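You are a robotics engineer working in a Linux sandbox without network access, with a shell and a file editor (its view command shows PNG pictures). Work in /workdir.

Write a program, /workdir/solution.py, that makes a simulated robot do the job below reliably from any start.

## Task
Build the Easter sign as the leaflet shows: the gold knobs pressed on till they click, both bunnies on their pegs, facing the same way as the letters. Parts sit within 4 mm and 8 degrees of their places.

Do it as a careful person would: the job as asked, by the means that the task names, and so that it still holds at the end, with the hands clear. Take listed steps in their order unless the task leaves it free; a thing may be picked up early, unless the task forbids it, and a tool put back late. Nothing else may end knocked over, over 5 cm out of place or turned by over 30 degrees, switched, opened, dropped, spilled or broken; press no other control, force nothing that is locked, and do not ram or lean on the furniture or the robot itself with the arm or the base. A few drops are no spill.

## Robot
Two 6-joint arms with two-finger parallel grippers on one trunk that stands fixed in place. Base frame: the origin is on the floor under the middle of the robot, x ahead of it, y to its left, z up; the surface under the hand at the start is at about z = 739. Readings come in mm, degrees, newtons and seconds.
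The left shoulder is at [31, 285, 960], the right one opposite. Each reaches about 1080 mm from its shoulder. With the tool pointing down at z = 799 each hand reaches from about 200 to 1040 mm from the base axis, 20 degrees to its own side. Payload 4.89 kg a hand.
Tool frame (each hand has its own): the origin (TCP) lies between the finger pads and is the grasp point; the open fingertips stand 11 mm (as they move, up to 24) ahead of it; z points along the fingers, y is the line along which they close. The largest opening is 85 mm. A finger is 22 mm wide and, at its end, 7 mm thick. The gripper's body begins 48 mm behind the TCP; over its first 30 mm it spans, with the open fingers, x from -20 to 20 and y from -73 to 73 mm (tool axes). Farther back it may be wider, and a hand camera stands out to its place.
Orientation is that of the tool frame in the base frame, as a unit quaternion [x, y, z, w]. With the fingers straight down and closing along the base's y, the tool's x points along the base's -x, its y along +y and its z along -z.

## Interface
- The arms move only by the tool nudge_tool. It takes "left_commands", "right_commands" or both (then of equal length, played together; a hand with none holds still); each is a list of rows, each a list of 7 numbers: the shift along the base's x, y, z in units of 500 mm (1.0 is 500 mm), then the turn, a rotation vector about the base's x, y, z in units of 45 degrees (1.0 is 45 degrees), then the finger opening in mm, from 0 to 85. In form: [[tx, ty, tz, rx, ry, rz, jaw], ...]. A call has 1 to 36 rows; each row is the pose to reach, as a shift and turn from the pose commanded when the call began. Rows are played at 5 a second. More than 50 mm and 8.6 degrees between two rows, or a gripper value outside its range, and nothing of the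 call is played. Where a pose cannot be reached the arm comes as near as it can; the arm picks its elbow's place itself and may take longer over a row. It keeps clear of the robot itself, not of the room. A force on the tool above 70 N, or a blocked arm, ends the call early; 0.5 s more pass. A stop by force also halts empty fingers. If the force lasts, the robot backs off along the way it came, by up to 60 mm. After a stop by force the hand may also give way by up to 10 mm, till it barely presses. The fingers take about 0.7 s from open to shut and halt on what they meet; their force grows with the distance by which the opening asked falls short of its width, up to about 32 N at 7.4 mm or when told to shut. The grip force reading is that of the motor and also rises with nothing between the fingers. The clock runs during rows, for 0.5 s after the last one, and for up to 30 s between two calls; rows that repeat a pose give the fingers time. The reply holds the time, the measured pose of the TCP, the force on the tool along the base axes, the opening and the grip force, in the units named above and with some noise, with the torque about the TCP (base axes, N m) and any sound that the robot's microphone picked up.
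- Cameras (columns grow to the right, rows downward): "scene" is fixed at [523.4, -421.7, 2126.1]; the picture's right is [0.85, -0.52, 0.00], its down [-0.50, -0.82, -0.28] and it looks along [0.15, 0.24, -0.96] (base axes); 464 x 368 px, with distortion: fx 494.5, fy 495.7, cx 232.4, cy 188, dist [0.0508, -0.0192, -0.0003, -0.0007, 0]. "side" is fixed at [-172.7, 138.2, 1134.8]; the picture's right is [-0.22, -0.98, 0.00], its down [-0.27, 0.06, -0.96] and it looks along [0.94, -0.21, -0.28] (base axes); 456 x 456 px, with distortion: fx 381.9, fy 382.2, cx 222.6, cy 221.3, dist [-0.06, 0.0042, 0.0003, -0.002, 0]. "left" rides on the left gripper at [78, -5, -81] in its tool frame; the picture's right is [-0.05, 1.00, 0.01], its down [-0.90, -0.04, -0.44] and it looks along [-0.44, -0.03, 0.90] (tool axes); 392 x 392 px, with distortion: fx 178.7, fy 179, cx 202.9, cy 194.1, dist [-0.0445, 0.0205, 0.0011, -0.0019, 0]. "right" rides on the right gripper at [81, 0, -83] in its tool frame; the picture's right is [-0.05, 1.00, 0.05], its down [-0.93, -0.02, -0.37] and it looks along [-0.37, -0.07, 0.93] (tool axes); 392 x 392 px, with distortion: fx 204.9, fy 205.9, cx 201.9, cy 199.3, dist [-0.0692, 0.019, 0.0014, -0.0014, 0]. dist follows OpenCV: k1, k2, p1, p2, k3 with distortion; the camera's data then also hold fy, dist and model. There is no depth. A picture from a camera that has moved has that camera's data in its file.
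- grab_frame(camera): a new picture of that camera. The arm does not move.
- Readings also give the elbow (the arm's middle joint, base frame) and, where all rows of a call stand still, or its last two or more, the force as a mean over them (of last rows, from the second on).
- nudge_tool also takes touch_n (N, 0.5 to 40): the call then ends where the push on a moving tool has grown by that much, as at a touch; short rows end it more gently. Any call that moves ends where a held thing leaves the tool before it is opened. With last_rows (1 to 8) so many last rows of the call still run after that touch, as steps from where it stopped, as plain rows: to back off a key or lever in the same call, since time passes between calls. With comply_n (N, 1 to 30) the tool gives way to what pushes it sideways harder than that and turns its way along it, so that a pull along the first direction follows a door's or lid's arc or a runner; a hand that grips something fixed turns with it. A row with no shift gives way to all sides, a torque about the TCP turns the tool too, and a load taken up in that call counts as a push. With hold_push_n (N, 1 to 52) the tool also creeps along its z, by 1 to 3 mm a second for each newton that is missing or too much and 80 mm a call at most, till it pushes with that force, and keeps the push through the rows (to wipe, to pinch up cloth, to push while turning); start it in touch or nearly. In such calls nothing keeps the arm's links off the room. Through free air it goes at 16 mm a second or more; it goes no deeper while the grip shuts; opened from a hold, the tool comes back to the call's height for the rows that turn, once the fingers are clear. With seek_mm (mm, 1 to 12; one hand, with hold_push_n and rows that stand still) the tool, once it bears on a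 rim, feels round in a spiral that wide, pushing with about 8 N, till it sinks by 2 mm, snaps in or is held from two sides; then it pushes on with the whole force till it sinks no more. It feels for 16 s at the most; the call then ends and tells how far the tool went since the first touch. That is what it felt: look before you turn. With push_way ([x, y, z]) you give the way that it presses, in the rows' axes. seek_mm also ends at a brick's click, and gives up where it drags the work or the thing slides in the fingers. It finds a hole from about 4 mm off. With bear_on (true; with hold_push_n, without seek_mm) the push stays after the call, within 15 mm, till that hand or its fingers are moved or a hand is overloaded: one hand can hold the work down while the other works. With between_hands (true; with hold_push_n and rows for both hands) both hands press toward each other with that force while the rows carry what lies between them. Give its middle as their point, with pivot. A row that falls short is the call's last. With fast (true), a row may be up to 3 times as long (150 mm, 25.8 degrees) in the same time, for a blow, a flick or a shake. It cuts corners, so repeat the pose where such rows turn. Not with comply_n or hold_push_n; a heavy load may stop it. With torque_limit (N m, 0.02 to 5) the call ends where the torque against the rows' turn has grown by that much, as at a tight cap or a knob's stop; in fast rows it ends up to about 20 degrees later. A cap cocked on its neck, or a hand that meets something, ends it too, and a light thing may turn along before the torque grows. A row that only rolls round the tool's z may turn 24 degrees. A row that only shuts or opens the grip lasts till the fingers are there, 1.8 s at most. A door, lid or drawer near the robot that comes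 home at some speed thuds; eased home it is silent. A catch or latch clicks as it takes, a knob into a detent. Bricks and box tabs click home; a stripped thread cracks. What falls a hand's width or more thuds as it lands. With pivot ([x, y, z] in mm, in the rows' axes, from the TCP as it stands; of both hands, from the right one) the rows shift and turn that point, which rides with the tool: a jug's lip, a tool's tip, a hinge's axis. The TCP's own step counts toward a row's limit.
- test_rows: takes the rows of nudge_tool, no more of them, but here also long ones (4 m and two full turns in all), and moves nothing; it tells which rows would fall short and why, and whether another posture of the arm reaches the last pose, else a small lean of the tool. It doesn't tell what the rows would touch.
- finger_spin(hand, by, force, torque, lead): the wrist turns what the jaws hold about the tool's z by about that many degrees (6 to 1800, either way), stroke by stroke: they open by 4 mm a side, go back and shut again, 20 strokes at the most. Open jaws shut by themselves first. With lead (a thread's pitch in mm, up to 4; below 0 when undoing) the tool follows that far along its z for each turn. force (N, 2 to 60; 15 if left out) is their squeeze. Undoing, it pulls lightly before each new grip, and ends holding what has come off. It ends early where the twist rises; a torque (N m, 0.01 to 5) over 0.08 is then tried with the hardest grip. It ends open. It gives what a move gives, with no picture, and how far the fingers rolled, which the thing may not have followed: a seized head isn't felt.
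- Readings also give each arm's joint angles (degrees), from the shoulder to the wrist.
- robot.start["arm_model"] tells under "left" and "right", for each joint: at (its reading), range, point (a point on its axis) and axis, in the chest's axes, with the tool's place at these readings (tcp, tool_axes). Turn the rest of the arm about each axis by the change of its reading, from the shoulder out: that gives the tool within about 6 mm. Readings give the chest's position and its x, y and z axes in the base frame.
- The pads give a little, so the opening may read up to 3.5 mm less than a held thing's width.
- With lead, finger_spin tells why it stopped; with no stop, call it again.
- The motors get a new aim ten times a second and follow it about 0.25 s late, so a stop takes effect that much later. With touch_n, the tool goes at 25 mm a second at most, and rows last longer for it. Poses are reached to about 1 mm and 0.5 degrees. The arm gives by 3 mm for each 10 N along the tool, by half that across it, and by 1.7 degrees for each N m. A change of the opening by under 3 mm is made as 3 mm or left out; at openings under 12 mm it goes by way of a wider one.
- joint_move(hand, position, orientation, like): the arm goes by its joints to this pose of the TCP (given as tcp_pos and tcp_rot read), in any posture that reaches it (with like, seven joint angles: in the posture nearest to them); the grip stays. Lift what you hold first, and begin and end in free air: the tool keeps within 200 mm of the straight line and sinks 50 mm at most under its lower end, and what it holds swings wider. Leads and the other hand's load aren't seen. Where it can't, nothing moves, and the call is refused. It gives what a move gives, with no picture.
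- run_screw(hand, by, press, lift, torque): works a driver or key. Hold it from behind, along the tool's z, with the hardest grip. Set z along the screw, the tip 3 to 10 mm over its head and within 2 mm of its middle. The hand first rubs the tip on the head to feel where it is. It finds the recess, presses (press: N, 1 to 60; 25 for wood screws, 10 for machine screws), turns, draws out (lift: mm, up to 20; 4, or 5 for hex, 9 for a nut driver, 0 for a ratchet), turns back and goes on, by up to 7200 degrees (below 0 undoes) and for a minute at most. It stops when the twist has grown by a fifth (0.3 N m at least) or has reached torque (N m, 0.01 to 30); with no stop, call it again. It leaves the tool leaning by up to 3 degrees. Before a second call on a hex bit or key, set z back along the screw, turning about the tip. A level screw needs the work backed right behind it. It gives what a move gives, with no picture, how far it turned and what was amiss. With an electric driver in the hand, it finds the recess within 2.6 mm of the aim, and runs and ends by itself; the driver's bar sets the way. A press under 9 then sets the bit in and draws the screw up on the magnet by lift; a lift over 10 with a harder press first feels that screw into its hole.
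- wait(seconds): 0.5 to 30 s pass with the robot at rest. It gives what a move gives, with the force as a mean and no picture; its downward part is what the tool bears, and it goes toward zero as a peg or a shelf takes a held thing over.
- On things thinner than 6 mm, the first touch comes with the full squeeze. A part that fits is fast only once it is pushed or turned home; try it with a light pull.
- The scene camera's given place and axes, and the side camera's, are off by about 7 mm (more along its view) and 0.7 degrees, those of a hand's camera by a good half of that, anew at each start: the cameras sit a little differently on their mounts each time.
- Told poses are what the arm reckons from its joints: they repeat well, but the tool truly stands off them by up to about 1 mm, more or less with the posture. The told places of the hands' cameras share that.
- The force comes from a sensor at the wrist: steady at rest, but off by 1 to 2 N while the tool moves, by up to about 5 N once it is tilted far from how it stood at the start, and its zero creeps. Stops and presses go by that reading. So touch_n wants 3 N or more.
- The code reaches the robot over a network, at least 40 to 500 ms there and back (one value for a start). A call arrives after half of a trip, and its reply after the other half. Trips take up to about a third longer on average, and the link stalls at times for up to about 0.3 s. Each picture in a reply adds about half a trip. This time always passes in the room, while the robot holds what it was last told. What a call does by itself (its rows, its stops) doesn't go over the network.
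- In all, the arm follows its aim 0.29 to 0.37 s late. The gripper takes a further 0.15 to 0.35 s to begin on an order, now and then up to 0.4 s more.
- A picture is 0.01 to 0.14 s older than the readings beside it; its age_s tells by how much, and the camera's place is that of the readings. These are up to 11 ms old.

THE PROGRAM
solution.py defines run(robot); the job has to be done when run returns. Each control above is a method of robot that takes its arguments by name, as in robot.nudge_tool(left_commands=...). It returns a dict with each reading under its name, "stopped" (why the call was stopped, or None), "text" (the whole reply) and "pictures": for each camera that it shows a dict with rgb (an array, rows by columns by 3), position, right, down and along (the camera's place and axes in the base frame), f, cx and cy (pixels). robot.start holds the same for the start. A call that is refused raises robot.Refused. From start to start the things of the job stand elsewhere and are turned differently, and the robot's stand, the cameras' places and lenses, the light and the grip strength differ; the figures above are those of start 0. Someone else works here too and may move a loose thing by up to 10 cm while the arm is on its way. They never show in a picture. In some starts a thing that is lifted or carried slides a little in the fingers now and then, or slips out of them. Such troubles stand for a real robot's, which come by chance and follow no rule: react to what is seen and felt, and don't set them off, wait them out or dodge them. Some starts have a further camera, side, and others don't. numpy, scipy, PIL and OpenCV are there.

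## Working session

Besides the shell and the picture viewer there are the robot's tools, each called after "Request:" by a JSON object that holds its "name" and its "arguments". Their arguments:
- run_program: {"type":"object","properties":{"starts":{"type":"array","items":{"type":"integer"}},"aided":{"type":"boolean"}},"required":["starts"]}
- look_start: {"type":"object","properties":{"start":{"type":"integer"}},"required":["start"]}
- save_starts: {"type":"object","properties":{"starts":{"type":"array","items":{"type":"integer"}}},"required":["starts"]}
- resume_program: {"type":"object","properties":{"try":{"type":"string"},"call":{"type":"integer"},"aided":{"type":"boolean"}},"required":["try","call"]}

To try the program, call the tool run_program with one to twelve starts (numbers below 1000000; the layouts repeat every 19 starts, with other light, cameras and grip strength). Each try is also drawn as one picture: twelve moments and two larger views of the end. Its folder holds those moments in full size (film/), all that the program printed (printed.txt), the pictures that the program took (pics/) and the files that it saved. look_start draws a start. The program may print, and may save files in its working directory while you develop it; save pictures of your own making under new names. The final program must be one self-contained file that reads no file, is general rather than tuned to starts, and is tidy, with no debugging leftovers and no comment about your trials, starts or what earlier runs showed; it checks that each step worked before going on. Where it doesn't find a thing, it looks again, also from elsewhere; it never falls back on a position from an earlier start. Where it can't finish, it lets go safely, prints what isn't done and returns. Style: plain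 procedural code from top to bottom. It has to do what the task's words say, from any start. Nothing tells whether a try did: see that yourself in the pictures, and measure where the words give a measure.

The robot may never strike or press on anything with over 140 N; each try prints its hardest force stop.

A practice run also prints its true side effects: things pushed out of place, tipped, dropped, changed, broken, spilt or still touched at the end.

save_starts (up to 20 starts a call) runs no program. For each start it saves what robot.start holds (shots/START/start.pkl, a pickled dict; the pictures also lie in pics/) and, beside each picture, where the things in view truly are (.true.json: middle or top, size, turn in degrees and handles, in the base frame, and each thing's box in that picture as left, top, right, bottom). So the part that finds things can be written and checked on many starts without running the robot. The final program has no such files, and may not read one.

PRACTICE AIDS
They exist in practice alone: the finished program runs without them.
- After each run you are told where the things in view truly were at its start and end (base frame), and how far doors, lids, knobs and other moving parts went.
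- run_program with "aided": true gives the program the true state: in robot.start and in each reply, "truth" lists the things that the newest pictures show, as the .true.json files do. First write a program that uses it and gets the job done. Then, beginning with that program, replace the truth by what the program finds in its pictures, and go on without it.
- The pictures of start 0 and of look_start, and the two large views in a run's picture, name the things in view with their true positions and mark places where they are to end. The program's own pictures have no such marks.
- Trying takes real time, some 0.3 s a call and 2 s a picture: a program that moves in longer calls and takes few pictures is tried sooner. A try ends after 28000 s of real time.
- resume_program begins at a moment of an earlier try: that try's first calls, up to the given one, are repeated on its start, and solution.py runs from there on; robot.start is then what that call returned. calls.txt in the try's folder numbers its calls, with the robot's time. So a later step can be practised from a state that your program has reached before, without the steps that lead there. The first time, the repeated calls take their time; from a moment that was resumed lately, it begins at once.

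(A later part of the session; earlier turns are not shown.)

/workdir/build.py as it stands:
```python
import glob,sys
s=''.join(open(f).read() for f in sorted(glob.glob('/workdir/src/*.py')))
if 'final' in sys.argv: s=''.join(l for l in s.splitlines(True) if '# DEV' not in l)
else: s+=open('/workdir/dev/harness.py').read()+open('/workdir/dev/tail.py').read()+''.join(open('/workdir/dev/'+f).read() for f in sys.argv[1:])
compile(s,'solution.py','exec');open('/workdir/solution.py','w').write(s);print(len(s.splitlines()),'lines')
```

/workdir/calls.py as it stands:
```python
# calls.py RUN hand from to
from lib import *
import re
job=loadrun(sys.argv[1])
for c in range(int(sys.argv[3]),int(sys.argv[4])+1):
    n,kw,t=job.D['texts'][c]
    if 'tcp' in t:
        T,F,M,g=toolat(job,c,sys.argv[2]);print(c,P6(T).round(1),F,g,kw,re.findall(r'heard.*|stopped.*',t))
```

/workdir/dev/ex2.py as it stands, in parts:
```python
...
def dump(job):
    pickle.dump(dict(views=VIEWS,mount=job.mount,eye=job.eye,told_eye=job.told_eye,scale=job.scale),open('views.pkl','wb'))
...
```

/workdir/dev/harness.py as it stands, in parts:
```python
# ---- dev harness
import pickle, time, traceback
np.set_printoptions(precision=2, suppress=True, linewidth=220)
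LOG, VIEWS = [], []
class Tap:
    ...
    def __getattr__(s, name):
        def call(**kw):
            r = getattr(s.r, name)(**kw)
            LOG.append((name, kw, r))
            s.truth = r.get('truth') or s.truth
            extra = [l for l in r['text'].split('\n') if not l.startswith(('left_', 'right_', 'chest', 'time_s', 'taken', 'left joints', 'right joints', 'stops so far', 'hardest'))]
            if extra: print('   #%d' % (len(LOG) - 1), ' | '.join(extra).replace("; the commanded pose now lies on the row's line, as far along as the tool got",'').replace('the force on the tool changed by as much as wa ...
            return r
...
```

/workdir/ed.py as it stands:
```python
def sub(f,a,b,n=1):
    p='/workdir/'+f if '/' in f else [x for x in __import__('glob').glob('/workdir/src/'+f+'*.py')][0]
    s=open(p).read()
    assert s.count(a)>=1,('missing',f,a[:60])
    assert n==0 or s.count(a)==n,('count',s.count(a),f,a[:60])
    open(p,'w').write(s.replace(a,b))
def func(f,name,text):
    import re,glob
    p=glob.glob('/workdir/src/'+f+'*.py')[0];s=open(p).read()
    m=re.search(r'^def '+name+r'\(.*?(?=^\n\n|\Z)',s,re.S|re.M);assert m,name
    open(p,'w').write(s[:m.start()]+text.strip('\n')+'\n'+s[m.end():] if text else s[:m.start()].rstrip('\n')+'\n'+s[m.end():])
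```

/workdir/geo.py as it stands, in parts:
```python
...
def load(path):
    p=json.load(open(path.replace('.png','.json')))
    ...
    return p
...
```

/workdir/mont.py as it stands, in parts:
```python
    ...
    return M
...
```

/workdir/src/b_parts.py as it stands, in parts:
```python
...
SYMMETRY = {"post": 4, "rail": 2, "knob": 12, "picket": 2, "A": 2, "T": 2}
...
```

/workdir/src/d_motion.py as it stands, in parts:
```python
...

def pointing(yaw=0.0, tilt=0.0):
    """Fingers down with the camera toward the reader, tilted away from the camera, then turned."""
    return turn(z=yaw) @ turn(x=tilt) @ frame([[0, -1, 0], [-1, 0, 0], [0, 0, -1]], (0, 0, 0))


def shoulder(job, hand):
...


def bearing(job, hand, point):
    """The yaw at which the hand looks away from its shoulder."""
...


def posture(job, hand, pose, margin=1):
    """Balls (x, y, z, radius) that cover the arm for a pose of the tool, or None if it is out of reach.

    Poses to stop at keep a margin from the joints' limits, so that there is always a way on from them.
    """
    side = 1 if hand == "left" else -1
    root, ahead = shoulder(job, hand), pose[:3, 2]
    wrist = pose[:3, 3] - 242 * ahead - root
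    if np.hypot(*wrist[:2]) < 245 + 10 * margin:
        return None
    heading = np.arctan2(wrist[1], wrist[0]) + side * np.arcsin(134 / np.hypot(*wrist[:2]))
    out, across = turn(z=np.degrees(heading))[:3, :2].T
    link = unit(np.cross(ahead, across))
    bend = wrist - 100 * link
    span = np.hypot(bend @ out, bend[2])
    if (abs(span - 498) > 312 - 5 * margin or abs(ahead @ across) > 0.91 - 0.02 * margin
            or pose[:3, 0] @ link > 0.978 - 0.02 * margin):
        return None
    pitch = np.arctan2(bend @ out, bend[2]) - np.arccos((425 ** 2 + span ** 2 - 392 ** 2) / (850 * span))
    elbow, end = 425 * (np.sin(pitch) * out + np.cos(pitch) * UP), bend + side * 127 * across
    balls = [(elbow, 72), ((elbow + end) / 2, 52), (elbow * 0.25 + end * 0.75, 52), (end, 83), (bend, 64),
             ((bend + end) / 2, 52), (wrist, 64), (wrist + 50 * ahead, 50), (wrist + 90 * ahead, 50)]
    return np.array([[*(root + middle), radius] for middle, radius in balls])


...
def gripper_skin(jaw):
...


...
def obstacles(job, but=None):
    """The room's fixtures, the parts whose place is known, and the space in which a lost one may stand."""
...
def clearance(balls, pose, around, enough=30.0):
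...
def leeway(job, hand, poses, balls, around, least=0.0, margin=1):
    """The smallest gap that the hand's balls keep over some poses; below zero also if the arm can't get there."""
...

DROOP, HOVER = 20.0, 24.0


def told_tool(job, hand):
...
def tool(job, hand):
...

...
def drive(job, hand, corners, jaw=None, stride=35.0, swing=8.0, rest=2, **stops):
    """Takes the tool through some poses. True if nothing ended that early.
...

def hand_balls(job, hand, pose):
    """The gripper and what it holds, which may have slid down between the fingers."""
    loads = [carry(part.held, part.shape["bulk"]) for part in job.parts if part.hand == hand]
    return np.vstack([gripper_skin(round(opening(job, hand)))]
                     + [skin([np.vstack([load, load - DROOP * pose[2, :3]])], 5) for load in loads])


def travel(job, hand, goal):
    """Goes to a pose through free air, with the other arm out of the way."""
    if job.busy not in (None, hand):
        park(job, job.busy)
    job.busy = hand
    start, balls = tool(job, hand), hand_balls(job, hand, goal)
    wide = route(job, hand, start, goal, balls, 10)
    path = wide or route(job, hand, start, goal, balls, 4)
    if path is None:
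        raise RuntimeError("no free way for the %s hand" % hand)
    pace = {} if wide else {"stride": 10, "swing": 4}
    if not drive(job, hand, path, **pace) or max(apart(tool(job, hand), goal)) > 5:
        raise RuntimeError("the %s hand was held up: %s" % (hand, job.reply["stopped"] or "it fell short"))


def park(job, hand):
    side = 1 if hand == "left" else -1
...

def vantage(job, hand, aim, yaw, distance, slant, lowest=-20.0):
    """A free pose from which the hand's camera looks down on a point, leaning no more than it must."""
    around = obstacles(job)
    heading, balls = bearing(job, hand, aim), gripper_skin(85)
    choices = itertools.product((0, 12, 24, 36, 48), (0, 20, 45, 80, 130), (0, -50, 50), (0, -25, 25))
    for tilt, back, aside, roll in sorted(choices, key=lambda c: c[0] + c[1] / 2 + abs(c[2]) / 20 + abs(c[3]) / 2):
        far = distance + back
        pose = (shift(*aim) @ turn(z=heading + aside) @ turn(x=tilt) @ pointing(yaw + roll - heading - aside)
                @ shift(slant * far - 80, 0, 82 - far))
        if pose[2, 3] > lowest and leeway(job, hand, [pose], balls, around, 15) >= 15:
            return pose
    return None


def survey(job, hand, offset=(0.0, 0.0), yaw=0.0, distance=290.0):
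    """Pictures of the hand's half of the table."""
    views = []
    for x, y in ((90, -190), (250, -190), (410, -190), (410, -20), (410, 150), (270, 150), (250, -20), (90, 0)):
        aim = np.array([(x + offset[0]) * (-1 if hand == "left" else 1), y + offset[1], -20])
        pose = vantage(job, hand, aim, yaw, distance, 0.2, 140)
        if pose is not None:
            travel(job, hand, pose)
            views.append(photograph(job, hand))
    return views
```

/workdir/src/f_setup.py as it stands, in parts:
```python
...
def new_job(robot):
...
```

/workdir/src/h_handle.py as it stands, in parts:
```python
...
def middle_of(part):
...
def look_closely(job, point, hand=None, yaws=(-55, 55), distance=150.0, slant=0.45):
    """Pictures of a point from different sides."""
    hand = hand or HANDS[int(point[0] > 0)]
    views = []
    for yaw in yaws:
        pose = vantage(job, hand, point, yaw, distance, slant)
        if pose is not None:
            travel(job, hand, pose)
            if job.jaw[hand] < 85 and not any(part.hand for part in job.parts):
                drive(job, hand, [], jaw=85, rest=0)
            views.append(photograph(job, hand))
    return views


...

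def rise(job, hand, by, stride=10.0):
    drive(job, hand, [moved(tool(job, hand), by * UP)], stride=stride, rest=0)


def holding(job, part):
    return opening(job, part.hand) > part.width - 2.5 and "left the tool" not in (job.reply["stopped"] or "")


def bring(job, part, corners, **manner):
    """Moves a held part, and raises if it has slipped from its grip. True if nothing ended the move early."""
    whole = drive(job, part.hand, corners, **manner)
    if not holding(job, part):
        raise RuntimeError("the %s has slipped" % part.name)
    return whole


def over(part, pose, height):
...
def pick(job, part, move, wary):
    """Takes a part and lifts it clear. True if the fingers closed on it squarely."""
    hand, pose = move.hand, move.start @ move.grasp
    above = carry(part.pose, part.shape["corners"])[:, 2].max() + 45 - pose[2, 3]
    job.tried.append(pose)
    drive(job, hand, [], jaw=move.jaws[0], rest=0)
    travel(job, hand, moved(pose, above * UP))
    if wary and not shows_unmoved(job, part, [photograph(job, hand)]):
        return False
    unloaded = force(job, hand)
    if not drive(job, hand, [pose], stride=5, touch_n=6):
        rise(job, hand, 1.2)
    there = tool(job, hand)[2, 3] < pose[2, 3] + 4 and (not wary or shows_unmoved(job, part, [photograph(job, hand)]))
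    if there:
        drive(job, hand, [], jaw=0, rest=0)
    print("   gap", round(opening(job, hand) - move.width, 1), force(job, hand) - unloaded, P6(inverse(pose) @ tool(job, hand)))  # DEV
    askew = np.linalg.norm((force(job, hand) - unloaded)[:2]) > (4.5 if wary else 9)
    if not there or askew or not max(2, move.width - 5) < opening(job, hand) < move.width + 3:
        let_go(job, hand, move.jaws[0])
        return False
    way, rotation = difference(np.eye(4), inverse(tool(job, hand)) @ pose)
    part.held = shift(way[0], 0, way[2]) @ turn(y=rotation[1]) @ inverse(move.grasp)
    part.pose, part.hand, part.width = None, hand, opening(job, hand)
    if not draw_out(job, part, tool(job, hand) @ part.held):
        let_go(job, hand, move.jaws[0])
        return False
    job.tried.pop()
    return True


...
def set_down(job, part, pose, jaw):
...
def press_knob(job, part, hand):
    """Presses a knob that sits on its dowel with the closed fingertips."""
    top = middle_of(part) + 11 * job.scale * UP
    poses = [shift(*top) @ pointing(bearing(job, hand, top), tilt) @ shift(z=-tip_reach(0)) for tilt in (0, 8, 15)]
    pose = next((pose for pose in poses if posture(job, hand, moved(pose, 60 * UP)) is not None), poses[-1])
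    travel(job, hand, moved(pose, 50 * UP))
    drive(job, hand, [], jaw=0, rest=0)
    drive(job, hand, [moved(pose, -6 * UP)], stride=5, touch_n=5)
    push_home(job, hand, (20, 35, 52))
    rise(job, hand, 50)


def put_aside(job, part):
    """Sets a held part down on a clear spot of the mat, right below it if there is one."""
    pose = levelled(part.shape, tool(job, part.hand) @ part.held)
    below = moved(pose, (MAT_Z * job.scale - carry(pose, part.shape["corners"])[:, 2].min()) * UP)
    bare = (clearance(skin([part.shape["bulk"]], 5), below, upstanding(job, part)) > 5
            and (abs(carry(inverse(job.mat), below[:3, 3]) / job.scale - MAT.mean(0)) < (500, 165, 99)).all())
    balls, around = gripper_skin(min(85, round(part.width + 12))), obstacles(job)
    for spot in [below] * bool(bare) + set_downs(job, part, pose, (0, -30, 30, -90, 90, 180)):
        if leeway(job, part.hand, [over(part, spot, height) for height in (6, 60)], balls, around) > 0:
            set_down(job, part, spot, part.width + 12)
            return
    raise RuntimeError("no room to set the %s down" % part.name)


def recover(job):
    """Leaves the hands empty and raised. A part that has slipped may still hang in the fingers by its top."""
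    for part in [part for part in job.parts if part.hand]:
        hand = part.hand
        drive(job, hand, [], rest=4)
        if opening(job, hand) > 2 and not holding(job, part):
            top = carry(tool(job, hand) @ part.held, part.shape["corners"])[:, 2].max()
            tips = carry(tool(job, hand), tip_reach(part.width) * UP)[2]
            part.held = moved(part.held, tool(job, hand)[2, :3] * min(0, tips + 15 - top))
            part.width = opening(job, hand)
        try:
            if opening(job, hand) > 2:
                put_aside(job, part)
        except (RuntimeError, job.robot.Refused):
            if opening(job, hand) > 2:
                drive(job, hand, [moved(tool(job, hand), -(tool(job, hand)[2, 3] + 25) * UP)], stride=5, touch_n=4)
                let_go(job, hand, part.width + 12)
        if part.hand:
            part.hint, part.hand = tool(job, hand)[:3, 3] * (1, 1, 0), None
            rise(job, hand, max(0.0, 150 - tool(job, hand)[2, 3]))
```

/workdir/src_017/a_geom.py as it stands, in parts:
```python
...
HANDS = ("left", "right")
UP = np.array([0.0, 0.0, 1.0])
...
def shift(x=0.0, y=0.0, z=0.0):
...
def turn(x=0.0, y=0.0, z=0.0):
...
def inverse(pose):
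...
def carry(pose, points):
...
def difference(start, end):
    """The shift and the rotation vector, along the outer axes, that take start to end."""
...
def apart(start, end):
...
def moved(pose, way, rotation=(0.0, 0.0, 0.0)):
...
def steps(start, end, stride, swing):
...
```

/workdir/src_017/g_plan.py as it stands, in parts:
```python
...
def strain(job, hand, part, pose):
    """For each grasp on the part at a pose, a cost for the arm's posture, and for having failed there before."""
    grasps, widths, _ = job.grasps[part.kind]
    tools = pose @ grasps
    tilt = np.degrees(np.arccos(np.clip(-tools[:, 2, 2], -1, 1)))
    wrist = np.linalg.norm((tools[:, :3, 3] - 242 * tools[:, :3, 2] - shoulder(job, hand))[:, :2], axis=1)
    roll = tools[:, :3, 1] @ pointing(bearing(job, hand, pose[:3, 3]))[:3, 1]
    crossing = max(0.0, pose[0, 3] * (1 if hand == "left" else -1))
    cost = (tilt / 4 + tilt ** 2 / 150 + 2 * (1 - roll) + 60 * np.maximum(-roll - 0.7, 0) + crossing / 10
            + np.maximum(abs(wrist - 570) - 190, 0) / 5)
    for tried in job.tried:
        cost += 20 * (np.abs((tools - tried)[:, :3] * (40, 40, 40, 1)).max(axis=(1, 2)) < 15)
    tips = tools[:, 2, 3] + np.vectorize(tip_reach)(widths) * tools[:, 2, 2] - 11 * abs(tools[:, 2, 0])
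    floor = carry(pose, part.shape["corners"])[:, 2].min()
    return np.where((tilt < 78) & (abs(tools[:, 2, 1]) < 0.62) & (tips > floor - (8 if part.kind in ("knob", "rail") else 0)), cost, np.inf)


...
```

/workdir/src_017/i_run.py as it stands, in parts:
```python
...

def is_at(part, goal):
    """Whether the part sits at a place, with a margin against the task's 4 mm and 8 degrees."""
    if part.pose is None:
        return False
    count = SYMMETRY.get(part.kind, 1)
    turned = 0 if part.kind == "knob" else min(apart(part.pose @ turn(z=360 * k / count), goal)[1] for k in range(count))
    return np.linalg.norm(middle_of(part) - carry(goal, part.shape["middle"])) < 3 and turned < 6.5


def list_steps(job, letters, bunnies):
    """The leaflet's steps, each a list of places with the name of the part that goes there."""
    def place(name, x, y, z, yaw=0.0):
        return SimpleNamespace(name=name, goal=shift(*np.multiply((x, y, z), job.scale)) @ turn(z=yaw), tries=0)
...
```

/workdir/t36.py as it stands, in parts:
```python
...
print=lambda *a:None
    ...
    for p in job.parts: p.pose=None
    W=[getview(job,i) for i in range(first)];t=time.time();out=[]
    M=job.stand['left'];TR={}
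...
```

```bash
cd /workdir && export OMP_NUM_THREADS=1 OPENBLAS_NUM_THREADS=1; sed -i 's/W=\[getview(job,i) for/W=[aim_view(job,getview(job,i)) for/' t36.py;  L=$(ls runs/*/views.pkl | cut -d/ -f2 | grep -E '^01[678]|014_start(0|15|8)$' | grep -v -e 017_start43 -e 016_start5 -e 017_start50); (python3 t36.py $L > o1.txt 2>&1 &) ; python3 calls.py 018_start43 right 457 470 | cut -c1-150; python3 - <<'E'
import pickle,re,glob
D=pickle.load(open('/workdir/runs/018_start43/views.pkl','rb'))
for c in (463,464,466,467): print(c,[l for l in D['texts'][c][2].split('\n') if not l.startswith(('left','chest','time')) and 'force' not in l[:22] and 'torque' not in l])
print([l for l in D['texts'][464][2].split('\n') if l.startswith('left_tcp')])
E
grep -h "robot's body\|out of reach" runs/*/log.txt runs/*/printed.txt | cut -c1-200 | sort | uniq | head -20
```

```text
457 [ 279.5  159.4   39.7 -179.9    0.1  -35. ] [-0.6, -0.2, 0.3] 54.4 {} []
458 [294.8 139.4  23.  179.9 -15.1 -66.4] [-0.2, 1.0, 0.4] 54.4 {} []
460 [294.9 139.7  -8.2 179.9 -15.1 -66.4] [-0.8, 0.7, 0.3] 54.4 {'touch_n': 6} []
462 [294.9 139.9  -7.7 179.9 -15.1 -66.4] [-0.7, 1.1, 2.9] 33.9 {} []
463 [294.9 140.4  32.2 179.9 -15.1 -66.4] [-0.5, 1.1, -0.5] 33.9 {'touch_n': 6} []
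464 [  29.6 -220.3  114.9 -179.4   74.7  -89.5] [-2.0, -3.5, -0.2] 33.9 {} []
465 [  29.7 -220.2  115.  -179.5   74.7  -89.4] [-1.9, -3.3, -0.5] 33.9 {} []
466 [  29.7 -220.2  115.  -179.5   74.7  -89.4] [-2.1, -3.3, -0.2] 33.9 {} []
467 [  29.7 -220.2  115.  -179.5   74.7  -89.4] [-2.0, -3.5, -0.4] 33.9 {'touch_n': 4} []
468 [  29.7 -220.2  115.  -179.5   74.7  -89.4] [-2.1, -3.3, -0.3] 46.1 {} ['heard: thud']
469 [  29.4 -220.   174.3 -179.4   74.5  -89.5] [-2.0, -3.5, -0.6] 46.1 {} []
470 [ 222.8 -313.3  362.4 -179.9    0.3  -86.6] [-0.1, 0.1, 0.5] 46.1 {} []
463 ['right_tcp_pos: [797.9, -440.0, 799.2]', 'right_tcp_rot: [-0.172, 0.976, -0.022, -0.13]', 'right_finger_gap: 33.9', 'right_joint angles: [-9.6, 51.9, 0.0, 63.3, 101.8, 97.4, -28.7]', 'right_elbow: [391.1, -468.9, 1222.1]', "right joints allow a turn about the tool's z of: [200.0, -140.0]"]
464 ['right_tcp_pos: [454.5, -152.8, 882.1]', 'right_tcp_rot: [0.024, 0.795, -0.02, 0.606]', 'right_finger_gap: 33.9', 'right_joint angles: [35.8, 48.8, 0.0, 139.6, 258.8, 127.8, 12.2]', 'right_elbow: [315.1, -226.9, 1240.0]', "right hand out of reach, approached as far as the arm can: row 16 (row 16: the arm would meet the robot's body; short by 32.0 mm and 0.0 degrees)", "right joints allow a turn about the tool's z of: [160.0, -180.0]"]
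466 ['right_tcp_pos: [454.6, -152.9, 882.2]', 'right_tcp_rot: [0.023, 0.795, -0.019, 0.606]', 'right_finger_gap: 33.9', 'right_joint angles: [35.8, 48.8, 0.0, 139.6, 258.8, 127.7, 12.2]', 'right_elbow: [315.1, -226.9, 1240.0]', "right hand out of reach, approached as far as the arm can: row 1 (row 1: the arm would meet the robot's body; short by 35.0 mm and 0.0 degrees)", "right joints allow a turn about the tool's z of: [160.0, -180.0]"]
467 ['right_tcp_pos: [454.6, -152.9, 882.2]', 'right_tcp_rot: [0.023, 0.795, -0.019, 0.606]', 'right_finger_gap: 33.9', 'right_joint angles: [35.8, 48.8, 0.0, 139.6, 258.8, 127.7, 12.2]', 'right_elbow: [315.1, -226.9, 1240.0]', "right hand out of reach, approached as far as the arm can: row 1 (row 1: the arm would meet the robot's body; short by 5.0 mm and 0.0 degrees)", "right joints allow a turn about the tool's z of: [160.0, -180.0]"]
['left_tcp_pos: [349.7, 339.9, 1129.4]', 'left_tcp_rot: [0.001, 1.0, 0.001, -0.001]']
   #464 right hand out of reach, approached as far as the arm can: row 16 (row 16: the arm would meet the robot's body; short by 32.0 mm and 0.0 degrees)
   #466 right hand out of reach, approached as far as the arm can: row 1 (row 1: the arm would meet the robot's body; short by 35.0 mm and 0.0 degrees)
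   #467 right hand out of reach, approached as far as the arm can: row 1 (row 1: the arm would meet the robot's body; short by 5.0 mm and 0.0 degrees)
   #471 right hand out of reach, approached as far as the arm can: row 10 (row 10: the arm would meet the robot's body; short by 4.0 mm and 0.0 degrees)
```

```bash
cd /workdir && cat > dev/probe.py <<'E'

def _run(robot):
    job = new_job(robot); rng = np.random.default_rng(0); R = []
    for hand in HANDS: park(job, hand)
    for hand in HANDS:
        side = 1 if hand == 'left' else -1
        travel(job, hand, shift(560, side * 200, 980) @ turn(y=180))
        start = job.aim[hand]; n = 0
        while n < 450:
            p = np.array([rng.uniform(300, 620), side * rng.uniform(-250, 450), rng.uniform(740, 930)])
            pose = shift(*p) @ turn(z=bearing(job, hand, p) + rng.uniform(-100, 100)) @ turn(x=rng.uniform(0, 80)) @ pointing(rng.choice([0, 0, 90, -90]))
            B = posture(job, hand, pose)
            if B is None or (B[:, 0] - B[:, 3]).min() > 230: continue
            path = [moved(pose, 220 * UP), pose]
            if leeway(job, hand, steps(start, path[0], 20, 8) + steps(*path, 20, 8), gripper_skin(85), [], 0, 0) < 0: continue
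            rows = [[*(w / 500).tolist(), *(r / 45).tolist(), 85.0] for w, r in (difference(start, q) for q in path)]
            r = robot.r.test_rows(**{hand + '_commands': rows}); R.append((hand, pose, r['text'])); n += 1
    pickle.dump(R, open('probe.pkl', 'wb'))
E
python3 build.py probe.py; ls runs/018_start43/film
```

```text
1847 lines
00_0s.png
01_40s.png
02_75s.png
03_150s.png
04_216s.png
05_303s.png
06_424s.png
07_584s.png
08_806s.png
09_946s.png
10_1110s.png
11_1247s.png
```

Request:
{"name": "run_program", "arguments": {"starts": [0], "aided": true}}

```text
start 0: the program crashed; ended at 296 s after 905 calls; force stops 0; side effects: none; picture: runs/019_start0/film.png
truly, at the start (base frame, mm): fence post middle [626.0, 306.0, 787.0], turned -61.0 degrees; fence post middle [576.0, 272.0, 787.0], turned 124.0 degrees; fence rail middle [682.0, -74.0, 761.0], turned 128.0 degrees; fence picket middle [676.0, 244.0, 801.0], turned -56.0 degrees; fence picket middle [641.0, 220.0, 801.0], turned -56.0 degrees; fence picket middle [607.0, 197.0, 801.0], turned -56.0 degrees; fence picket middle [572.0, 173.0, 801.0], turned -56.0 degrees; fence picket middle [537.0, 150.0, 801.0], turned -56.0 degrees; pink letter middle [1066.0, -254.0, 767.0], turned -64.0 degrees; yellow letter middle [800.0, -268.0, 775.0], turned 131.0 degrees; green letter middle [1037.0, -156.0, 767.0], turned -36.0 degrees; blue letter middle [1061.0, -200.0, 767.0], turned 117.0 degrees; purple letter middle [872.0, -356.0, 775.0], turned 66.0 degrees; orange letter middle [839.0, -250.0, 775.0], turned 125.0 degrees; black bunny middle [484.0, 219.0, 774.0], turned 147.0 degrees; beige bunny middle [695.0, -222.0, 774.0], turned 163.0 degrees
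truly, at the end (base frame, mm): fence post middle [626.0, 306.0, 787.0], turned -61.0 degrees; fence post middle [576.0, 272.0, 787.0], turned 124.0 degrees; fence rail middle [682.0, -74.0, 761.0], turned 128.0 degrees; fence picket middle [676.0, 244.0, 801.0], turned -56.0 degrees; fence picket middle [641.0, 220.0, 801.0], turned -56.0 degrees; fence picket middle [607.0, 197.0, 801.0], turned -56.0 degrees; fence picket middle [572.0, 173.0, 801.0], turned -56.0 degrees; fence picket middle [537.0, 150.0, 801.0], turned -56.0 degrees; pink letter middle [1066.0, -254.0, 767.0], turned -64.0 degrees; yellow letter middle [800.0, -268.0, 775.0], turned 131.0 degrees; green letter middle [1037.0, -156.0, 767.0], turned -36.0 degrees; blue letter middle [1061.0, -200.0, 767.0], turned 117.0 degrees; purple letter middle [872.0, -356.0, 775.0], turned 66.0 degrees; orange letter middle [839.0, -250.0, 775.0], turned 125.0 degrees; black bunny middle [484.0, 219.0, 774.0], turned 147.0 degrees; beige bunny middle [695.0, -222.0, 774.0], turned 163.0 degrees
END calls 6 pics 0 robot time 156.3 real 179
Traceback (most recent call last):
  File "solution.py", line 1828, in run
    pickle.dump(dict(views=VIEWS, mount=job.stand, eye=job.eye, told_eye=job.told_eye, scale=job.scale, cast=job.cast, fixtures=job.fixtures,
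                                        ^^^^^^^^^
AttributeError: 'types.SimpleNamespace' object has no attribute 'stand'
```

View /workdir/runs/018_start43/film.png

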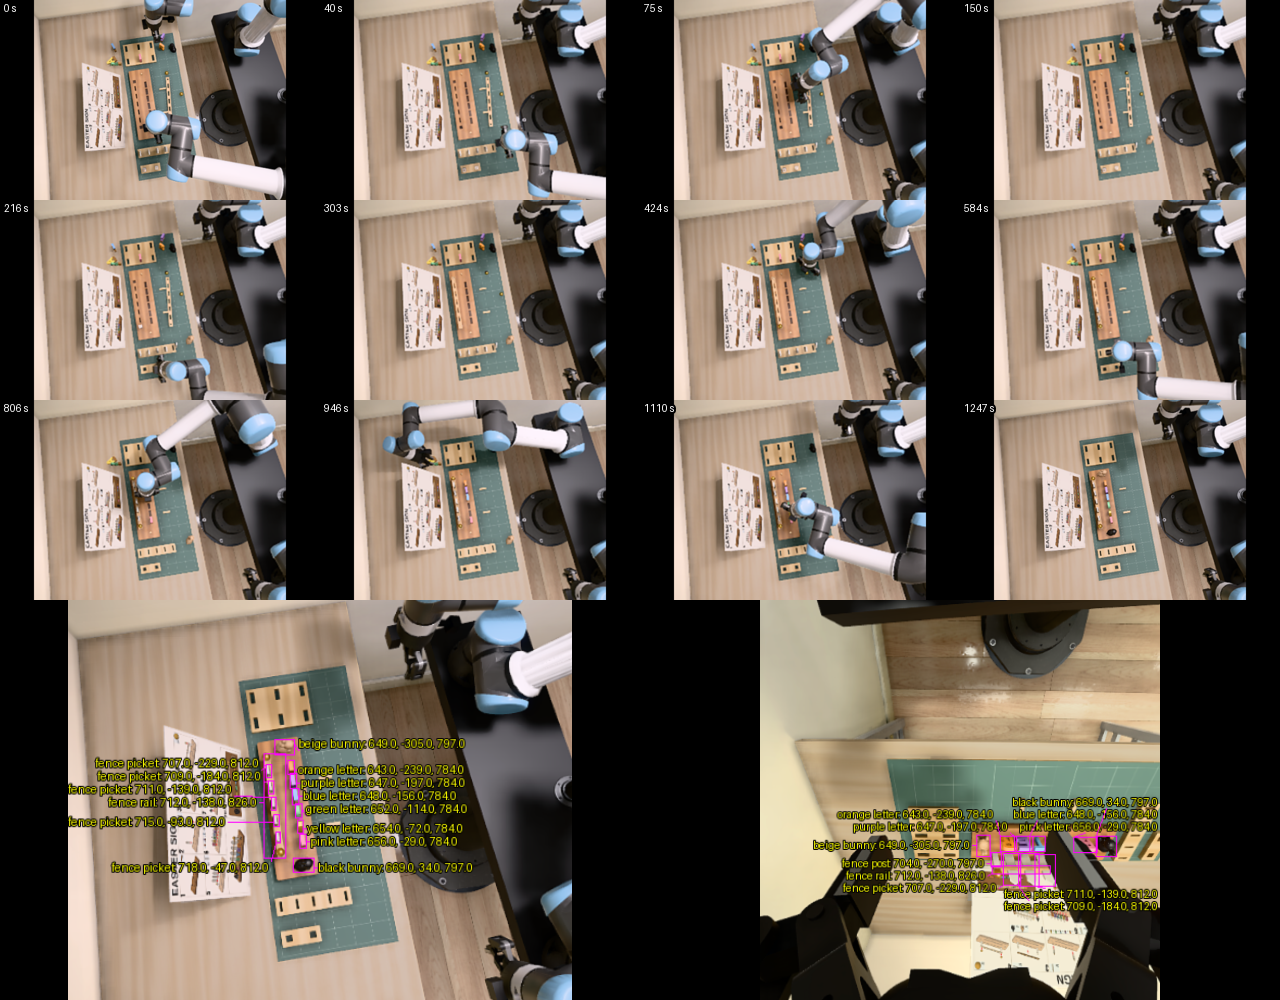

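```bash
cd /workdir && export OMP_NUM_THREADS=1 OPENBLAS_NUM_THREADS=1; python3 build.py; cat o1.txt; cat > t37.py <<'E'
from lib import *
import re,collections
R=pickle.load(open('runs/019_start0/probe.pkl','rb'))
print(collections.Counter(re.sub(r'[-\d.]+','N',t)[:150] for h,p,t in R).most_common(8))
job=SimpleNamespace(mount=dict.fromkeys(HANDS,np.eye(4)))
B=np.array([posture(job,h,p) for h,p,t in R]);y=np.array(["body" in t for h,p,t in R]);print(y.sum())
res=[]
for x,z0,z1,w in itertools.product(range(80,200,5),(0,700,740,760,780),range(780,900,10),(500,600)):
    d=(np.linalg.norm(B[...,:3]-np.clip(B[...,:3],(-200,-w,z0),(x,w,z1)),axis=2)-B[...,3]).min(1)
    res.append((int((y&(d>0)).sum()*3+(~y&(d<0)).sum()),int((y&(d>0)).sum()),x,z0,z1,w))
print(sorted(res)[:12]);print(sorted(r for r in res if r[1]==0)[:5])
E
python3 t37.py
```

```text
1829 lines
014_start0 16 []
014_start15 25 []
014_start8 30 [('green S', 0.56, 2)]
016_start45 19 []
Traceback (most recent call last):
  File "/workdir/t36.py", line 6, in <module>
    job=loadrun(d);V=job.D['views'];first=next(i for i,v in enumerate(V) if v['parts'])
  File "/workdir/lib.py", line 34, in loadrun
    if RECAST: job.cast={h:colour_cast([getview(job,i) for i,v in enumerate(D['views']) if v['hand']==h and not v['parts']]) for h in HANDS}
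                           ~~~~~~~~~~~^^^^^^^^^^^^^^^^^^^^^^^^^^^^^^^^^^^^^^^^^^^^^^^^^^^^^^^^^^^^^^^^^^^^^^^^^^^^^^^^^^^^^^
  File "/workdir/src/f_setup.py", line 96, in colour_cast
    mat = tones(np.vstack([values[shown] for values, shown in (glance(view, view["smooth"], points) for view in views)]))
                ~~~~~~~~~^^^^^^^^^^^^^^^^^^^^^^^^^^^^^^^^^^^^^^^^^^^^^^^^^^^^^^^^^^^^^^^^^^^^^^^^^^^^^^^^^^^^^^^^^^^^^^^
ValueError: need at least one array to concatenate
[('every row is in reach', 853), ("right hand would fall short: row N (row N: the arm would meet the robot's body; short by N mm and N degrees; no clear posture reaches the last pose fr", 13), ("left hand would fall short: row N (row N: the arm would meet the robot's body; short by N mm and N degrees; no clear posture reaches the last pose fro", 11), ("left hand would fall short: row N, N (row N: the arm would meet the robot's body; short by N mm and N degrees; no clear posture reaches the last pose ", 5), ('left hand would fall short: row N, N (row N: the arm would meet the other arm; short by N mm and N degrees; another posture of the arm reaches the las', 4), ('right hand would fall short: row N (row N: the arm would meet the other arm; short by N mm and N degrees; no clear posture reaches the last pose from ', 3), ("right hand would fall short: row N, N (row N: the arm would meet the robot's body; short by N mm and N degrees; no clear posture reaches the last pose", 2), ('right hand would fall short: row N (row N: the arm would meet the other arm; short by N mm and N degrees; another posture of the arm reaches the last ', 2)]
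33
[(26, 8, 150, 0, 800, 500), (26, 8, 150, 0, 800, 600), (26, 8, 150, 700, 800, 500), (26, 8, 150, 700, 800, 600), (26, 8, 150, 740, 800, 500), (26, 8, 150, 740, 800, 600), (26, 8, 155, 0, 800, 500), (26, 8, 155, 0, 800, 600), (26, 8, 155, 700, 800, 500), (26, 8, 155, 700, 800, 600), (26, 8, 155, 740, 800, 500), (26, 8, 155, 740, 800, 600)]
[]
```

```bash
cd /workdir && export OMP_NUM_THREADS=1 OPENBLAS_NUM_THREADS=1;  L=$(ls runs/*/views.pkl | cut -d/ -f2 | grep -E '^01[78]' | grep -v -e 017_start43 -e 017_start50); (python3 t36.py $L > o1.txt 2>&1 &) ; cat > t37.py <<'E'
from lib import *
import re,collections
R=pickle.load(open('runs/019_start0/probe.pkl','rb'))
job=SimpleNamespace(mount=dict.fromkeys(HANDS,np.eye(4)))
B=np.array([posture(job,h,p) for h,p,t in R])
D=(np.linalg.norm(B[...,:3]-np.clip(B[...,:3],(-200,-600,0),(150,600,800)),axis=2)-B[...,3]);d=D.min(1)
for k in np.argsort(d):
    h,p,t=R[k]
    if 'short' in t and d[k]>-12 or d[k]<8 and 'short' not in t: print(h[0],round(d[k]),D[k].argmin(),p[:3,3].round(),B[k,3,:3].round(),B[k,4,:3].round(),re.sub(r'.*fall short: |the arm would meet the|; no clear.*|; another.*','',t)[:80])
E
python3 t37.py
```

```text
r -10 4 [431.  23. 764.] [ 291. -190.  716.] [204. -98. 716.] row 2 (row 2:  robot's body; short by 129.0 mm and 0.0 degrees
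r -10 4 [381. 179. 772.] [286. -34. 847.] [178.  32. 847.] row 2 (row 2:  robot's body; short by 14.0 mm and 0.0 degrees
l -8 4 [ 329. -134.  892.] [222.  53. 856.] [107.  -1. 856.] row 2 (row 2:  robot's body; short by 7.0 mm and 0.0 degrees
l -7 4 [421. -70. 798.] [296. 164. 817.] [205.  76. 817.] row 2 (row 2:  robot's body; short by 29.0 mm and 0.0 degrees
l -6 4 [ 304. -136.  796.] [206.  46. 858.] [ 88.  -2. 858.] row 2 (row 2:  robot's body; short by 4.0 mm and 0.0 degrees
r -5 3 [ 310. -141.  830.] [ 163. -223.  877.] [  53. -160.  877.] every row is in reach
l -5 4 [347. -53. 879.] [239. 183. 859.] [139. 104. 859.] row 2 (row 2:  robot's body; short by 4.0 mm and 0.0 degrees
r -1 4 [334.  79. 773.] [ 285. -258.  777.] [ 213. -153.  777.] row 2 (row 2:  robot's body; short by 56.0 mm and 0.0 degrees
l 0 4 [364. -94. 823.] [266. 157. 861.] [168.  76. 861.] every row is in reach
l 0 4 [398. 200. 791.] [224. 286. 864.] [147. 185. 864.] every row is in reach
l 8 4 [443. 117. 764.] [245. 378. 789.] [222. 254. 789.] every row is in reach
r 27 4 [377. 230. 842.] [249. 114. 891.] [130. 158. 891.] row 2 (row 2:  other arm; short by 131.0 mm and 0.0 degrees
l 36 3 [515. 203. 857.] [269. 468. 804.] [301. 345. 804.] row 2 (row 2: joint 4 at its end (1 is at the shoulder); short by 23.0 mm and 1.
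r 50 6 [407.  21. 752.] [321.  44. 902.] [211. 108. 902.] row 1, 2 (row 1:  robot's body; short by 18.0 mm and 5.0 degrees
r 81 6 [367. 143. 819.] [289. 151. 983.] [172. 200. 983.] row 2 (row 2:  other arm; short by 83.0 mm and 0.0 degrees
r 91 4 [371. 233. 836.] [259. 168. 955.] [139. 210. 955.] row 2 (row 2:  other arm; short by 117.0 mm and 0.0 degrees
l 91 4 [ 388. -104.  863.] [259. -28. 955.] [144. -81. 955.] row 1, 2 (row 1:  robot's body; short by 28.0 mm and 5.0 degrees
r 95 4 [562. 168. 827.] [405.  90. 851.] [301. 162. 851.] row 1, 2 (row 1:  robot's body; short by 25.0 mm and 5.0 degrees
l 102 4 [431. -92. 853.] [303. -28. 960.] [192. -91. 960.] row 1, 2 (row 1:  robot's body; short by 10.0 mm and 2.0 degrees
r 112 6 [ 417. -103.  784.] [379. -19. 936.] [280.  61. 936.] row 2 (row 2:  robot's body; short by 220.0 mm and 0.0 degrees
r 114 6 [457. 139. 784.] [395. 199. 938.] [284. 261. 938.] row 1, 2 (row 1:  other arm; short by 71.0 mm and 18.0 degrees
l 148 6 [ 450. -155.  791.] [ 388. -171.  971.] [ 278. -234.  971.] row 1, 2 (row 1:  other arm; short by 71.0 mm and 14.0 degrees
l 149 8 [ 330. -247.  801.] [ 334. -158. 1036.] [ 220. -214. 1036.] row 1, 2 (row 1:  other arm; short by 47.0 mm and 5.0 degrees
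l 153 4 [ 376. -247.  746.] [ 378. -153.  983.] [ 268. -216.  983.] row 1, 2 (row 1:  other arm; short by 72.0 mm and 7.0 degrees
r 165 4 [528. 231. 877.] [399. 117. 980.] [292. 186. 980.] row 1, 2 (row 1:  other arm; short by 34.0 mm and 7.0 degrees
l 176 4 [494. 120. 922.] [ 343.  153. 1015.] [ 257.   59. 1015.] row 1, 2 (row 1:  robot's body; short by 7.0 mm and 2.0 degrees
r 180 8 [370. 214. 875.] [ 303.  143. 1062.] [ 187.  194. 1062.] row 1 (row 1:  other arm; short by 10.0 mm and 1.0 degrees
r 211 4 [507. 176. 890.] [ 396.   86. 1036.] [ 291.  157. 1036.] row 2 (row 2:  other arm; short by 186.0 mm and 0.0 degrees
l 216 4 [ 415. -243.  872.] [ 354. -143. 1065.] [ 242. -203. 1065.] row 1, 2 (row 1:  other arm; short by 22.0 mm and 2.0 degrees
l 232 4 [494. 261. 843.] [433. 199. 997.] [370.  89. 997.] row 1, 2 (row 1:  robot's body; short by 4.0 mm and 2.0 degrees
l 264 4 [ 566. -129.  851.] [ 491. -144. 1022.] [ 391. -222. 1022.] row 1 (row 1:  other arm; short by 13.0 mm and 3.0 degrees
l 285 8 [ 364. -226.  928.] [ 375.  -79. 1159.] [ 269. -148. 1159.] row 2 (row 2:  other arm; short by 96.0 mm and 0.0 degrees
r 296 3 [ 590. -445.  863.] [ 483. -370.  980.] [ 471. -244.  980.] row 2 (row 2:  robot's body; short by 162.0 mm and 0.0 degrees
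```

```bash
cd /workdir && export OMP_NUM_THREADS=1 OPENBLAS_NUM_THREADS=1; cat > t37.py <<'E'
from lib import *
import re,collections
R=pickle.load(open('runs/019_start0/probe.pkl','rb'))
job=SimpleNamespace(mount=dict.fromkeys(HANDS,np.eye(4)))
B=np.array([np.vstack([posture(job,h,moved(p,z*UP),0) for z in range(0,221,44)])*(1,1 if h=='left' else -1,1,1) for h,p,t in R])
def hit(lo,hi): return (np.linalg.norm(B[...,:3]-np.clip(B[...,:3],lo,hi),axis=2)<B[...,3]).any(1)
y=np.array(["would meet" in t for h,p,t in R])
h0=hit((-200,-650,0),(160,650,805))
res=[]
for x1,y1 in itertools.product((120,160,200),(-150,-180,-210)):
  h1=h0|hit((-200,-650,0),(x1,y1,1500))
  for x2,y2,z2 in itertools.product((380,420,460),(-160,-190,-220,-250),(1050,1100,1150)):
    h=h1|hit((-200,-650,z2),(x2,y2,1800))
    res.append((int((y&~h).sum()*3+(~y&h).sum()),int((y&~h).sum()),x1,y1,x2,y2,z2))
print(y.sum(),sorted(res)[:8])
_,_,x1,y1,x2,y2,z2=min(res);h=h0|hit((-200,-650,0),(x1,y1,1500))|hit((-200,-650,z2),(x2,y2,1800))
for k in np.flatnonzero(y&~h):
    hd,p,t=R[k];print(hd[0],p[:3,3].round(),B[k,0,:3].round(),B[k,3,:3].round(),B[k,4,:3].round(),p[:3,0],p[:3,2],re.sub(r'.*fall short: |the arm would meet the|; no clear.*|; another.*','',t)[:60])
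E
python3 t37.py; cat o1.txt
```

```text
46 [(40, 4, 200, -210, 380, -250, 1050), (40, 4, 200, -210, 380, -250, 1100), (40, 4, 200, -210, 380, -250, 1150), (42, 4, 200, -180, 380, -250, 1050), (42, 4, 200, -180, 380, -250, 1100), (42, 4, 200, -180, 380, -250, 1150), (46, 4, 200, -210, 420, -250, 1050), (46, 4, 200, -210, 420, -250, 1100)]
l [494. 261. 843.] [ 250.  312. 1325.] [433. 199. 997.] [370.  89. 997.] [-0.97  0.23 -0.  ] [ 0.21  0.88 -0.42] row 1, 2 (row 1:  robot's body; short by 4.0 mm and 2.0 degr
l [494. 120. 922.] [ 192.  300. 1346.] [ 343.  153. 1015.] [ 257.   59. 1015.] [-0.41 -0.31 -0.86] [ 0.69  0.52 -0.51] row 1, 2 (row 1:  robot's body; short by 7.0 mm and 2.0 degr
r [ 417. -103.  784.] [ 248.  190. 1264.] [379.  19. 936.] [280. -61. 936.] [-0.9  -0.43 -0.  ] [ 0.41 -0.86 -0.29] row 2 (row 2:  robot's body; short by 220.0 mm and 0.0 degre
r [ 590. -445.  863.] [ 288.  397. 1318.] [483. 370. 980.] [471. 244. 980.] [-0.05  0.48 -0.88] [ 0.08 -0.87 -0.48] row 2 (row 2:  robot's body; short by 162.0 mm and 0.0 degre
```

```bash
cd /workdir && export OMP_NUM_THREADS=1 OPENBLAS_NUM_THREADS=1; cat > e4.py <<'E'
from ed import *
sub('d_','''def pointing(''','''# The trunk, the other arm's shoulder and its parked hand, as opposite corners in the base frame, for the left arm.
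OWN_BODY = np.array([[(-200, -650, 0), (160, 650, 805)], [(-200, -650, 0), (200, -210, 1500)],
                     [(-200, -650, 1100), (400, -250, 1800)]])


def pointing(''')
sub('d_','''    return np.array([[*(root + middle), radius] for middle, radius in balls])
''','''    balls = np.array([[*(root + middle), radius] for middle, radius in balls])
    middles = carry(inverse(job.mount[hand]), balls[:, None, :3]) * (1, side, 1)
    gaps = np.linalg.norm(middles - np.clip(middles, OWN_BODY[:, 0], OWN_BODY[:, 1]), axis=2) - balls[:, 3:]
    return balls if gaps.min() > 5 * margin else None
''')
sub('d_','''    heading, balls = bearing(job, hand, aim), gripper_skin(85)
''','''    heading, balls = bearing(job, hand, aim), np.vstack([gripper_skin(85), hand_balls(job, hand, pointing())])
''')
sub('d_','''    if path is None:
        raise RuntimeError("no free way for the %s hand" % hand)
    pace = {} if wide else {"stride": 10, "swing": 4}
    if not drive(job, hand, path, **pace) or max(apart(tool(job, hand), goal)) > 5:
        raise RuntimeError("the %s hand was held up: %s" % (hand, job.reply["stopped"] or "it fell short"))
''','''    pace = {} if wide else {"stride": 10, "swing": 4}
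    if not path or not drive(job, hand, path, **pace) or max(apart(tool(job, hand), goal)) > 5:
        job.tried.append(goal)
        reason = job.reply["stopped"] or "it fell short" if path else "there is no free way"
        raise RuntimeError("the %s hand was held up: %s" % (hand, reason))
''')
sub('g_','''        cost += 20 * (np.abs((tools - tried)[:, :3] * (40, 40, 40, 1)).max(axis=(1, 2)) < 15)
''','''        cost += 20 * much_like(tools, tried)
''')
sub('d_','''def vantage(''','''def much_like(poses, other):
    """Whether poses of the tool are about the same as another one, but for their height."""
    return np.abs((poses - other)[..., :2, :] * (40, 40, 40, 1)).max(axis=(-2, -1)) < 15


def vantage(''')
sub('d_','''        if pose[2, 3] > lowest and leeway(job, hand, [pose], balls, around, 15) >= 15:
''','''        if (pose[2, 3] > lowest and not any(much_like(pose, tried) for tried in job.tried)
                and leeway(job, hand, [pose], balls, around, 15) >= 15):
''')
sub('h_','''            set_down(job, part, spot, part.width + 12)
            return
''','''            try:
                return set_down(job, part, spot, part.width + 12)
            except RuntimeError:
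                if not holding(job, part) or job.reply["stopped"]:
                    raise
''')
sub('h_','''            rise(job, hand, max(0.0, 150 - tool(job, hand)[2, 3]))
''','''            rise(job, hand, max(0.0, 160 - tool(job, hand)[2, 3]))
            drive(job, hand, [], jaw=85, rest=0)
''')
E
python3 - <<'E'
from lib import *
R=pickle.load(open('runs/019_start0/probe.pkl','rb'))
job=SimpleNamespace(mount=dict.fromkeys(HANDS,np.eye(4)));o=[]
for hand,pose,t in R:
    side = 1 if hand == "left" else -1
    root, ahead = shoulder(job, hand), pose[:3, 2]
    wrist = pose[:3, 3] - 242 * ahead - root
    heading = np.arctan2(wrist[1], wrist[0]) + side * np.arcsin(134 / np.hypot(*wrist[:2]))
    out, across = turn(z=np.degrees(heading))[:3, :2].T
    o.append((round(float(side*ahead@across),2),'body' in t))
print(sorted(o)[-25:])
E
python3 e4.py; cat o1.txt
```

```text
[(0.84, False), (0.84, False), (0.84, False), (0.84, True), (0.85, False), (0.85, False), (0.85, False), (0.85, False), (0.85, True), (0.86, False), (0.86, True), (0.87, False), (0.87, False), (0.87, False), (0.87, True), (0.87, True), (0.87, True), (0.88, False), (0.88, False), (0.88, False), (0.88, True), (0.88, True), (0.88, True), (0.88, True), (0.89, False)]
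017_start39 22 []
```

```bash
cd /workdir && export OMP_NUM_THREADS=1 OPENBLAS_NUM_THREADS=1; cat > e5.py <<'E'
from ed import *
sub('d_','abs(ahead @ across) > 0.91 - 0.02 * margin','abs(side * ahead @ across + 0.03) > 0.88 - 0.02 * margin')
sub('d_','np.vstack([gripper_skin(85), hand_balls(job, hand, pointing())])','hand_balls(job, hand, pointing())')
sub('h_','''def rise(job, hand, by, stride=10.0):
    drive(job, hand, [moved(tool(job, hand), by * UP)], stride=stride, rest=0)


''','')
sub('d_','''def hand_balls(''','''def rise(job, hand, by, stride=10.0):
    drive(job, hand, [moved(tool(job, hand), by * UP)], stride=stride, rest=0)


def set_jaw(job, hand, jaw):
    """Changes the opening of empty fingers, at a height where they have room for that."""
    if jaw != job.jaw[hand]:
        swept = np.vstack([gripper_skin(round(gap)) for gap in np.linspace(job.jaw[hand], jaw, 4)])
        here, around = tool(job, hand), obstacles(job)
        lift = next((lift for lift in (0, 20, 40, 80) if clearance(swept, moved(here, lift * UP), around) > 6), 120)
        if lift:
            rise(job, hand, lift, 20)
        drive(job, hand, [], jaw=jaw, rest=0)


def hand_balls(''')
sub('h_','''    views = []
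    for yaw in yaws:
        pose = vantage(job, hand, point, yaw, distance, slant)
        if pose is not None:
            travel(job, hand, pose)
            if job.jaw[hand] < 85 and not any(part.hand for part in job.parts):
                drive(job, hand, [], jaw=85, rest=0)
''','''    if not any(part.hand for part in job.parts):
        set_jaw(job, hand, 85)
    views = []
    for yaw in yaws:
        pose = vantage(job, hand, point, yaw, distance, slant)
        if pose is not None:
            travel(job, hand, pose)
''')
sub('d_','''    """Pictures of the hand's half of the table."""
''','''    """Pictures of the hand's half of the table."""
    set_jaw(job, hand, 85)
''')
sub('h_','''    drive(job, hand, [], jaw=move.jaws[0], rest=0)
''','''    set_jaw(job, hand, move.jaws[0])
''')
sub('h_','''    travel(job, hand, moved(pose, 50 * UP))
    drive(job, hand, [], jaw=0, rest=0)
''','''    set_jaw(job, hand, 0)
    travel(job, hand, moved(pose, 50 * UP))
''')
sub('h_','''            drive(job, hand, [], jaw=85, rest=0)
''','')
sub('f_','''    drive(job, hand, [], jaw=85, rest=0)
''','')
func('i_','is_at','''def is_at(part, goal):
    """Whether the part sits at a place, with a margin against the task's 4 mm and 8 degrees.

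    A bunny's round outline tells its height less well than its other measures.
    """
    if part.pose is None:
        return False
    count = SYMMETRY.get(part.kind, 1)
    turned = min(apart(part.pose @ turn(z=360 * k / count), goal)[1] for k in range(count))
    off = (middle_of(part) - carry(goal, part.shape["middle"])) * (1, 1, 0.65 if part.kind == "bunny" else 1)
    return np.linalg.norm(off) < 3 and (turned < 6.5 or part.kind == "knob")
''')
E
python3 e5.py; python3 build.py; grep -n "job.tried" src/*.py; cat o1.txt
```

```text
1861 lines
src/d_motion.py:233:        job.tried.append(goal)
src/d_motion.py:297:        if (pose[2, 3] > lowest and not any(much_like(pose, tried) for tried in job.tried)
src/g_plan.py:42:    for tried in job.tried:
src/h_handle.py:155:    job.tried.append(pose)
src/h_handle.py:177:    job.tried.pop()
017_start39 22 []
017_start48 14 []
```

```bash
cd /workdir && export OMP_NUM_THREADS=1 OPENBLAS_NUM_THREADS=1; python3 - <<'E'
from ed import *
sub('d_','''        job.tried.append(goal)
        reason = job.reply["stopped"] or "it fell short" if path else "there is no free way"
''','''        reason = (job.reply["stopped"] or "it fell short") if path else "there is no free way"
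        if SLIPPED not in reason:
            job.tried.append(goal)
''')
sub('d_','DROOP, HOVER = 20.0, 24.0\n','DROOP, HOVER = 20.0, 24.0\nSLIPPED = "left the tool"\n')
sub('h_','"left the tool" not in','SLIPPED not in')
E
python3 build.py; sleep 200; cat o1.txt
```

```text
1863 lines
017_start39 22 []
017_start48 14 []
017_start51 24 [('green S', 0.61, 1)]
017_start54 13 []
017_start56 21 []
018_start43 26 []
018_start50 31 [('pink E', 0.59, 1), ('green S', 0.62, 1)]
018_start59 34 [('beige bunny', 0.6, 4)]
018_start66 22 []
```

```bash
cd /workdir && pkill -f t36.py; python3 - <<'E'
from ed import *
sub('./dev/harness.py','''            r = getattr(s.r, name)(**kw)
''','''            if len(LOG) > 850: raise ValueError('dev cap')
            r = getattr(s.r, name)(**kw)
''')
sub('./dev/harness.py','import pickle, time, traceback','import pickle, time, traceback, warnings\nwarnings.filterwarnings("ignore", "Gimbal")')
E
python3 build.py
```

```text
1865 lines
```

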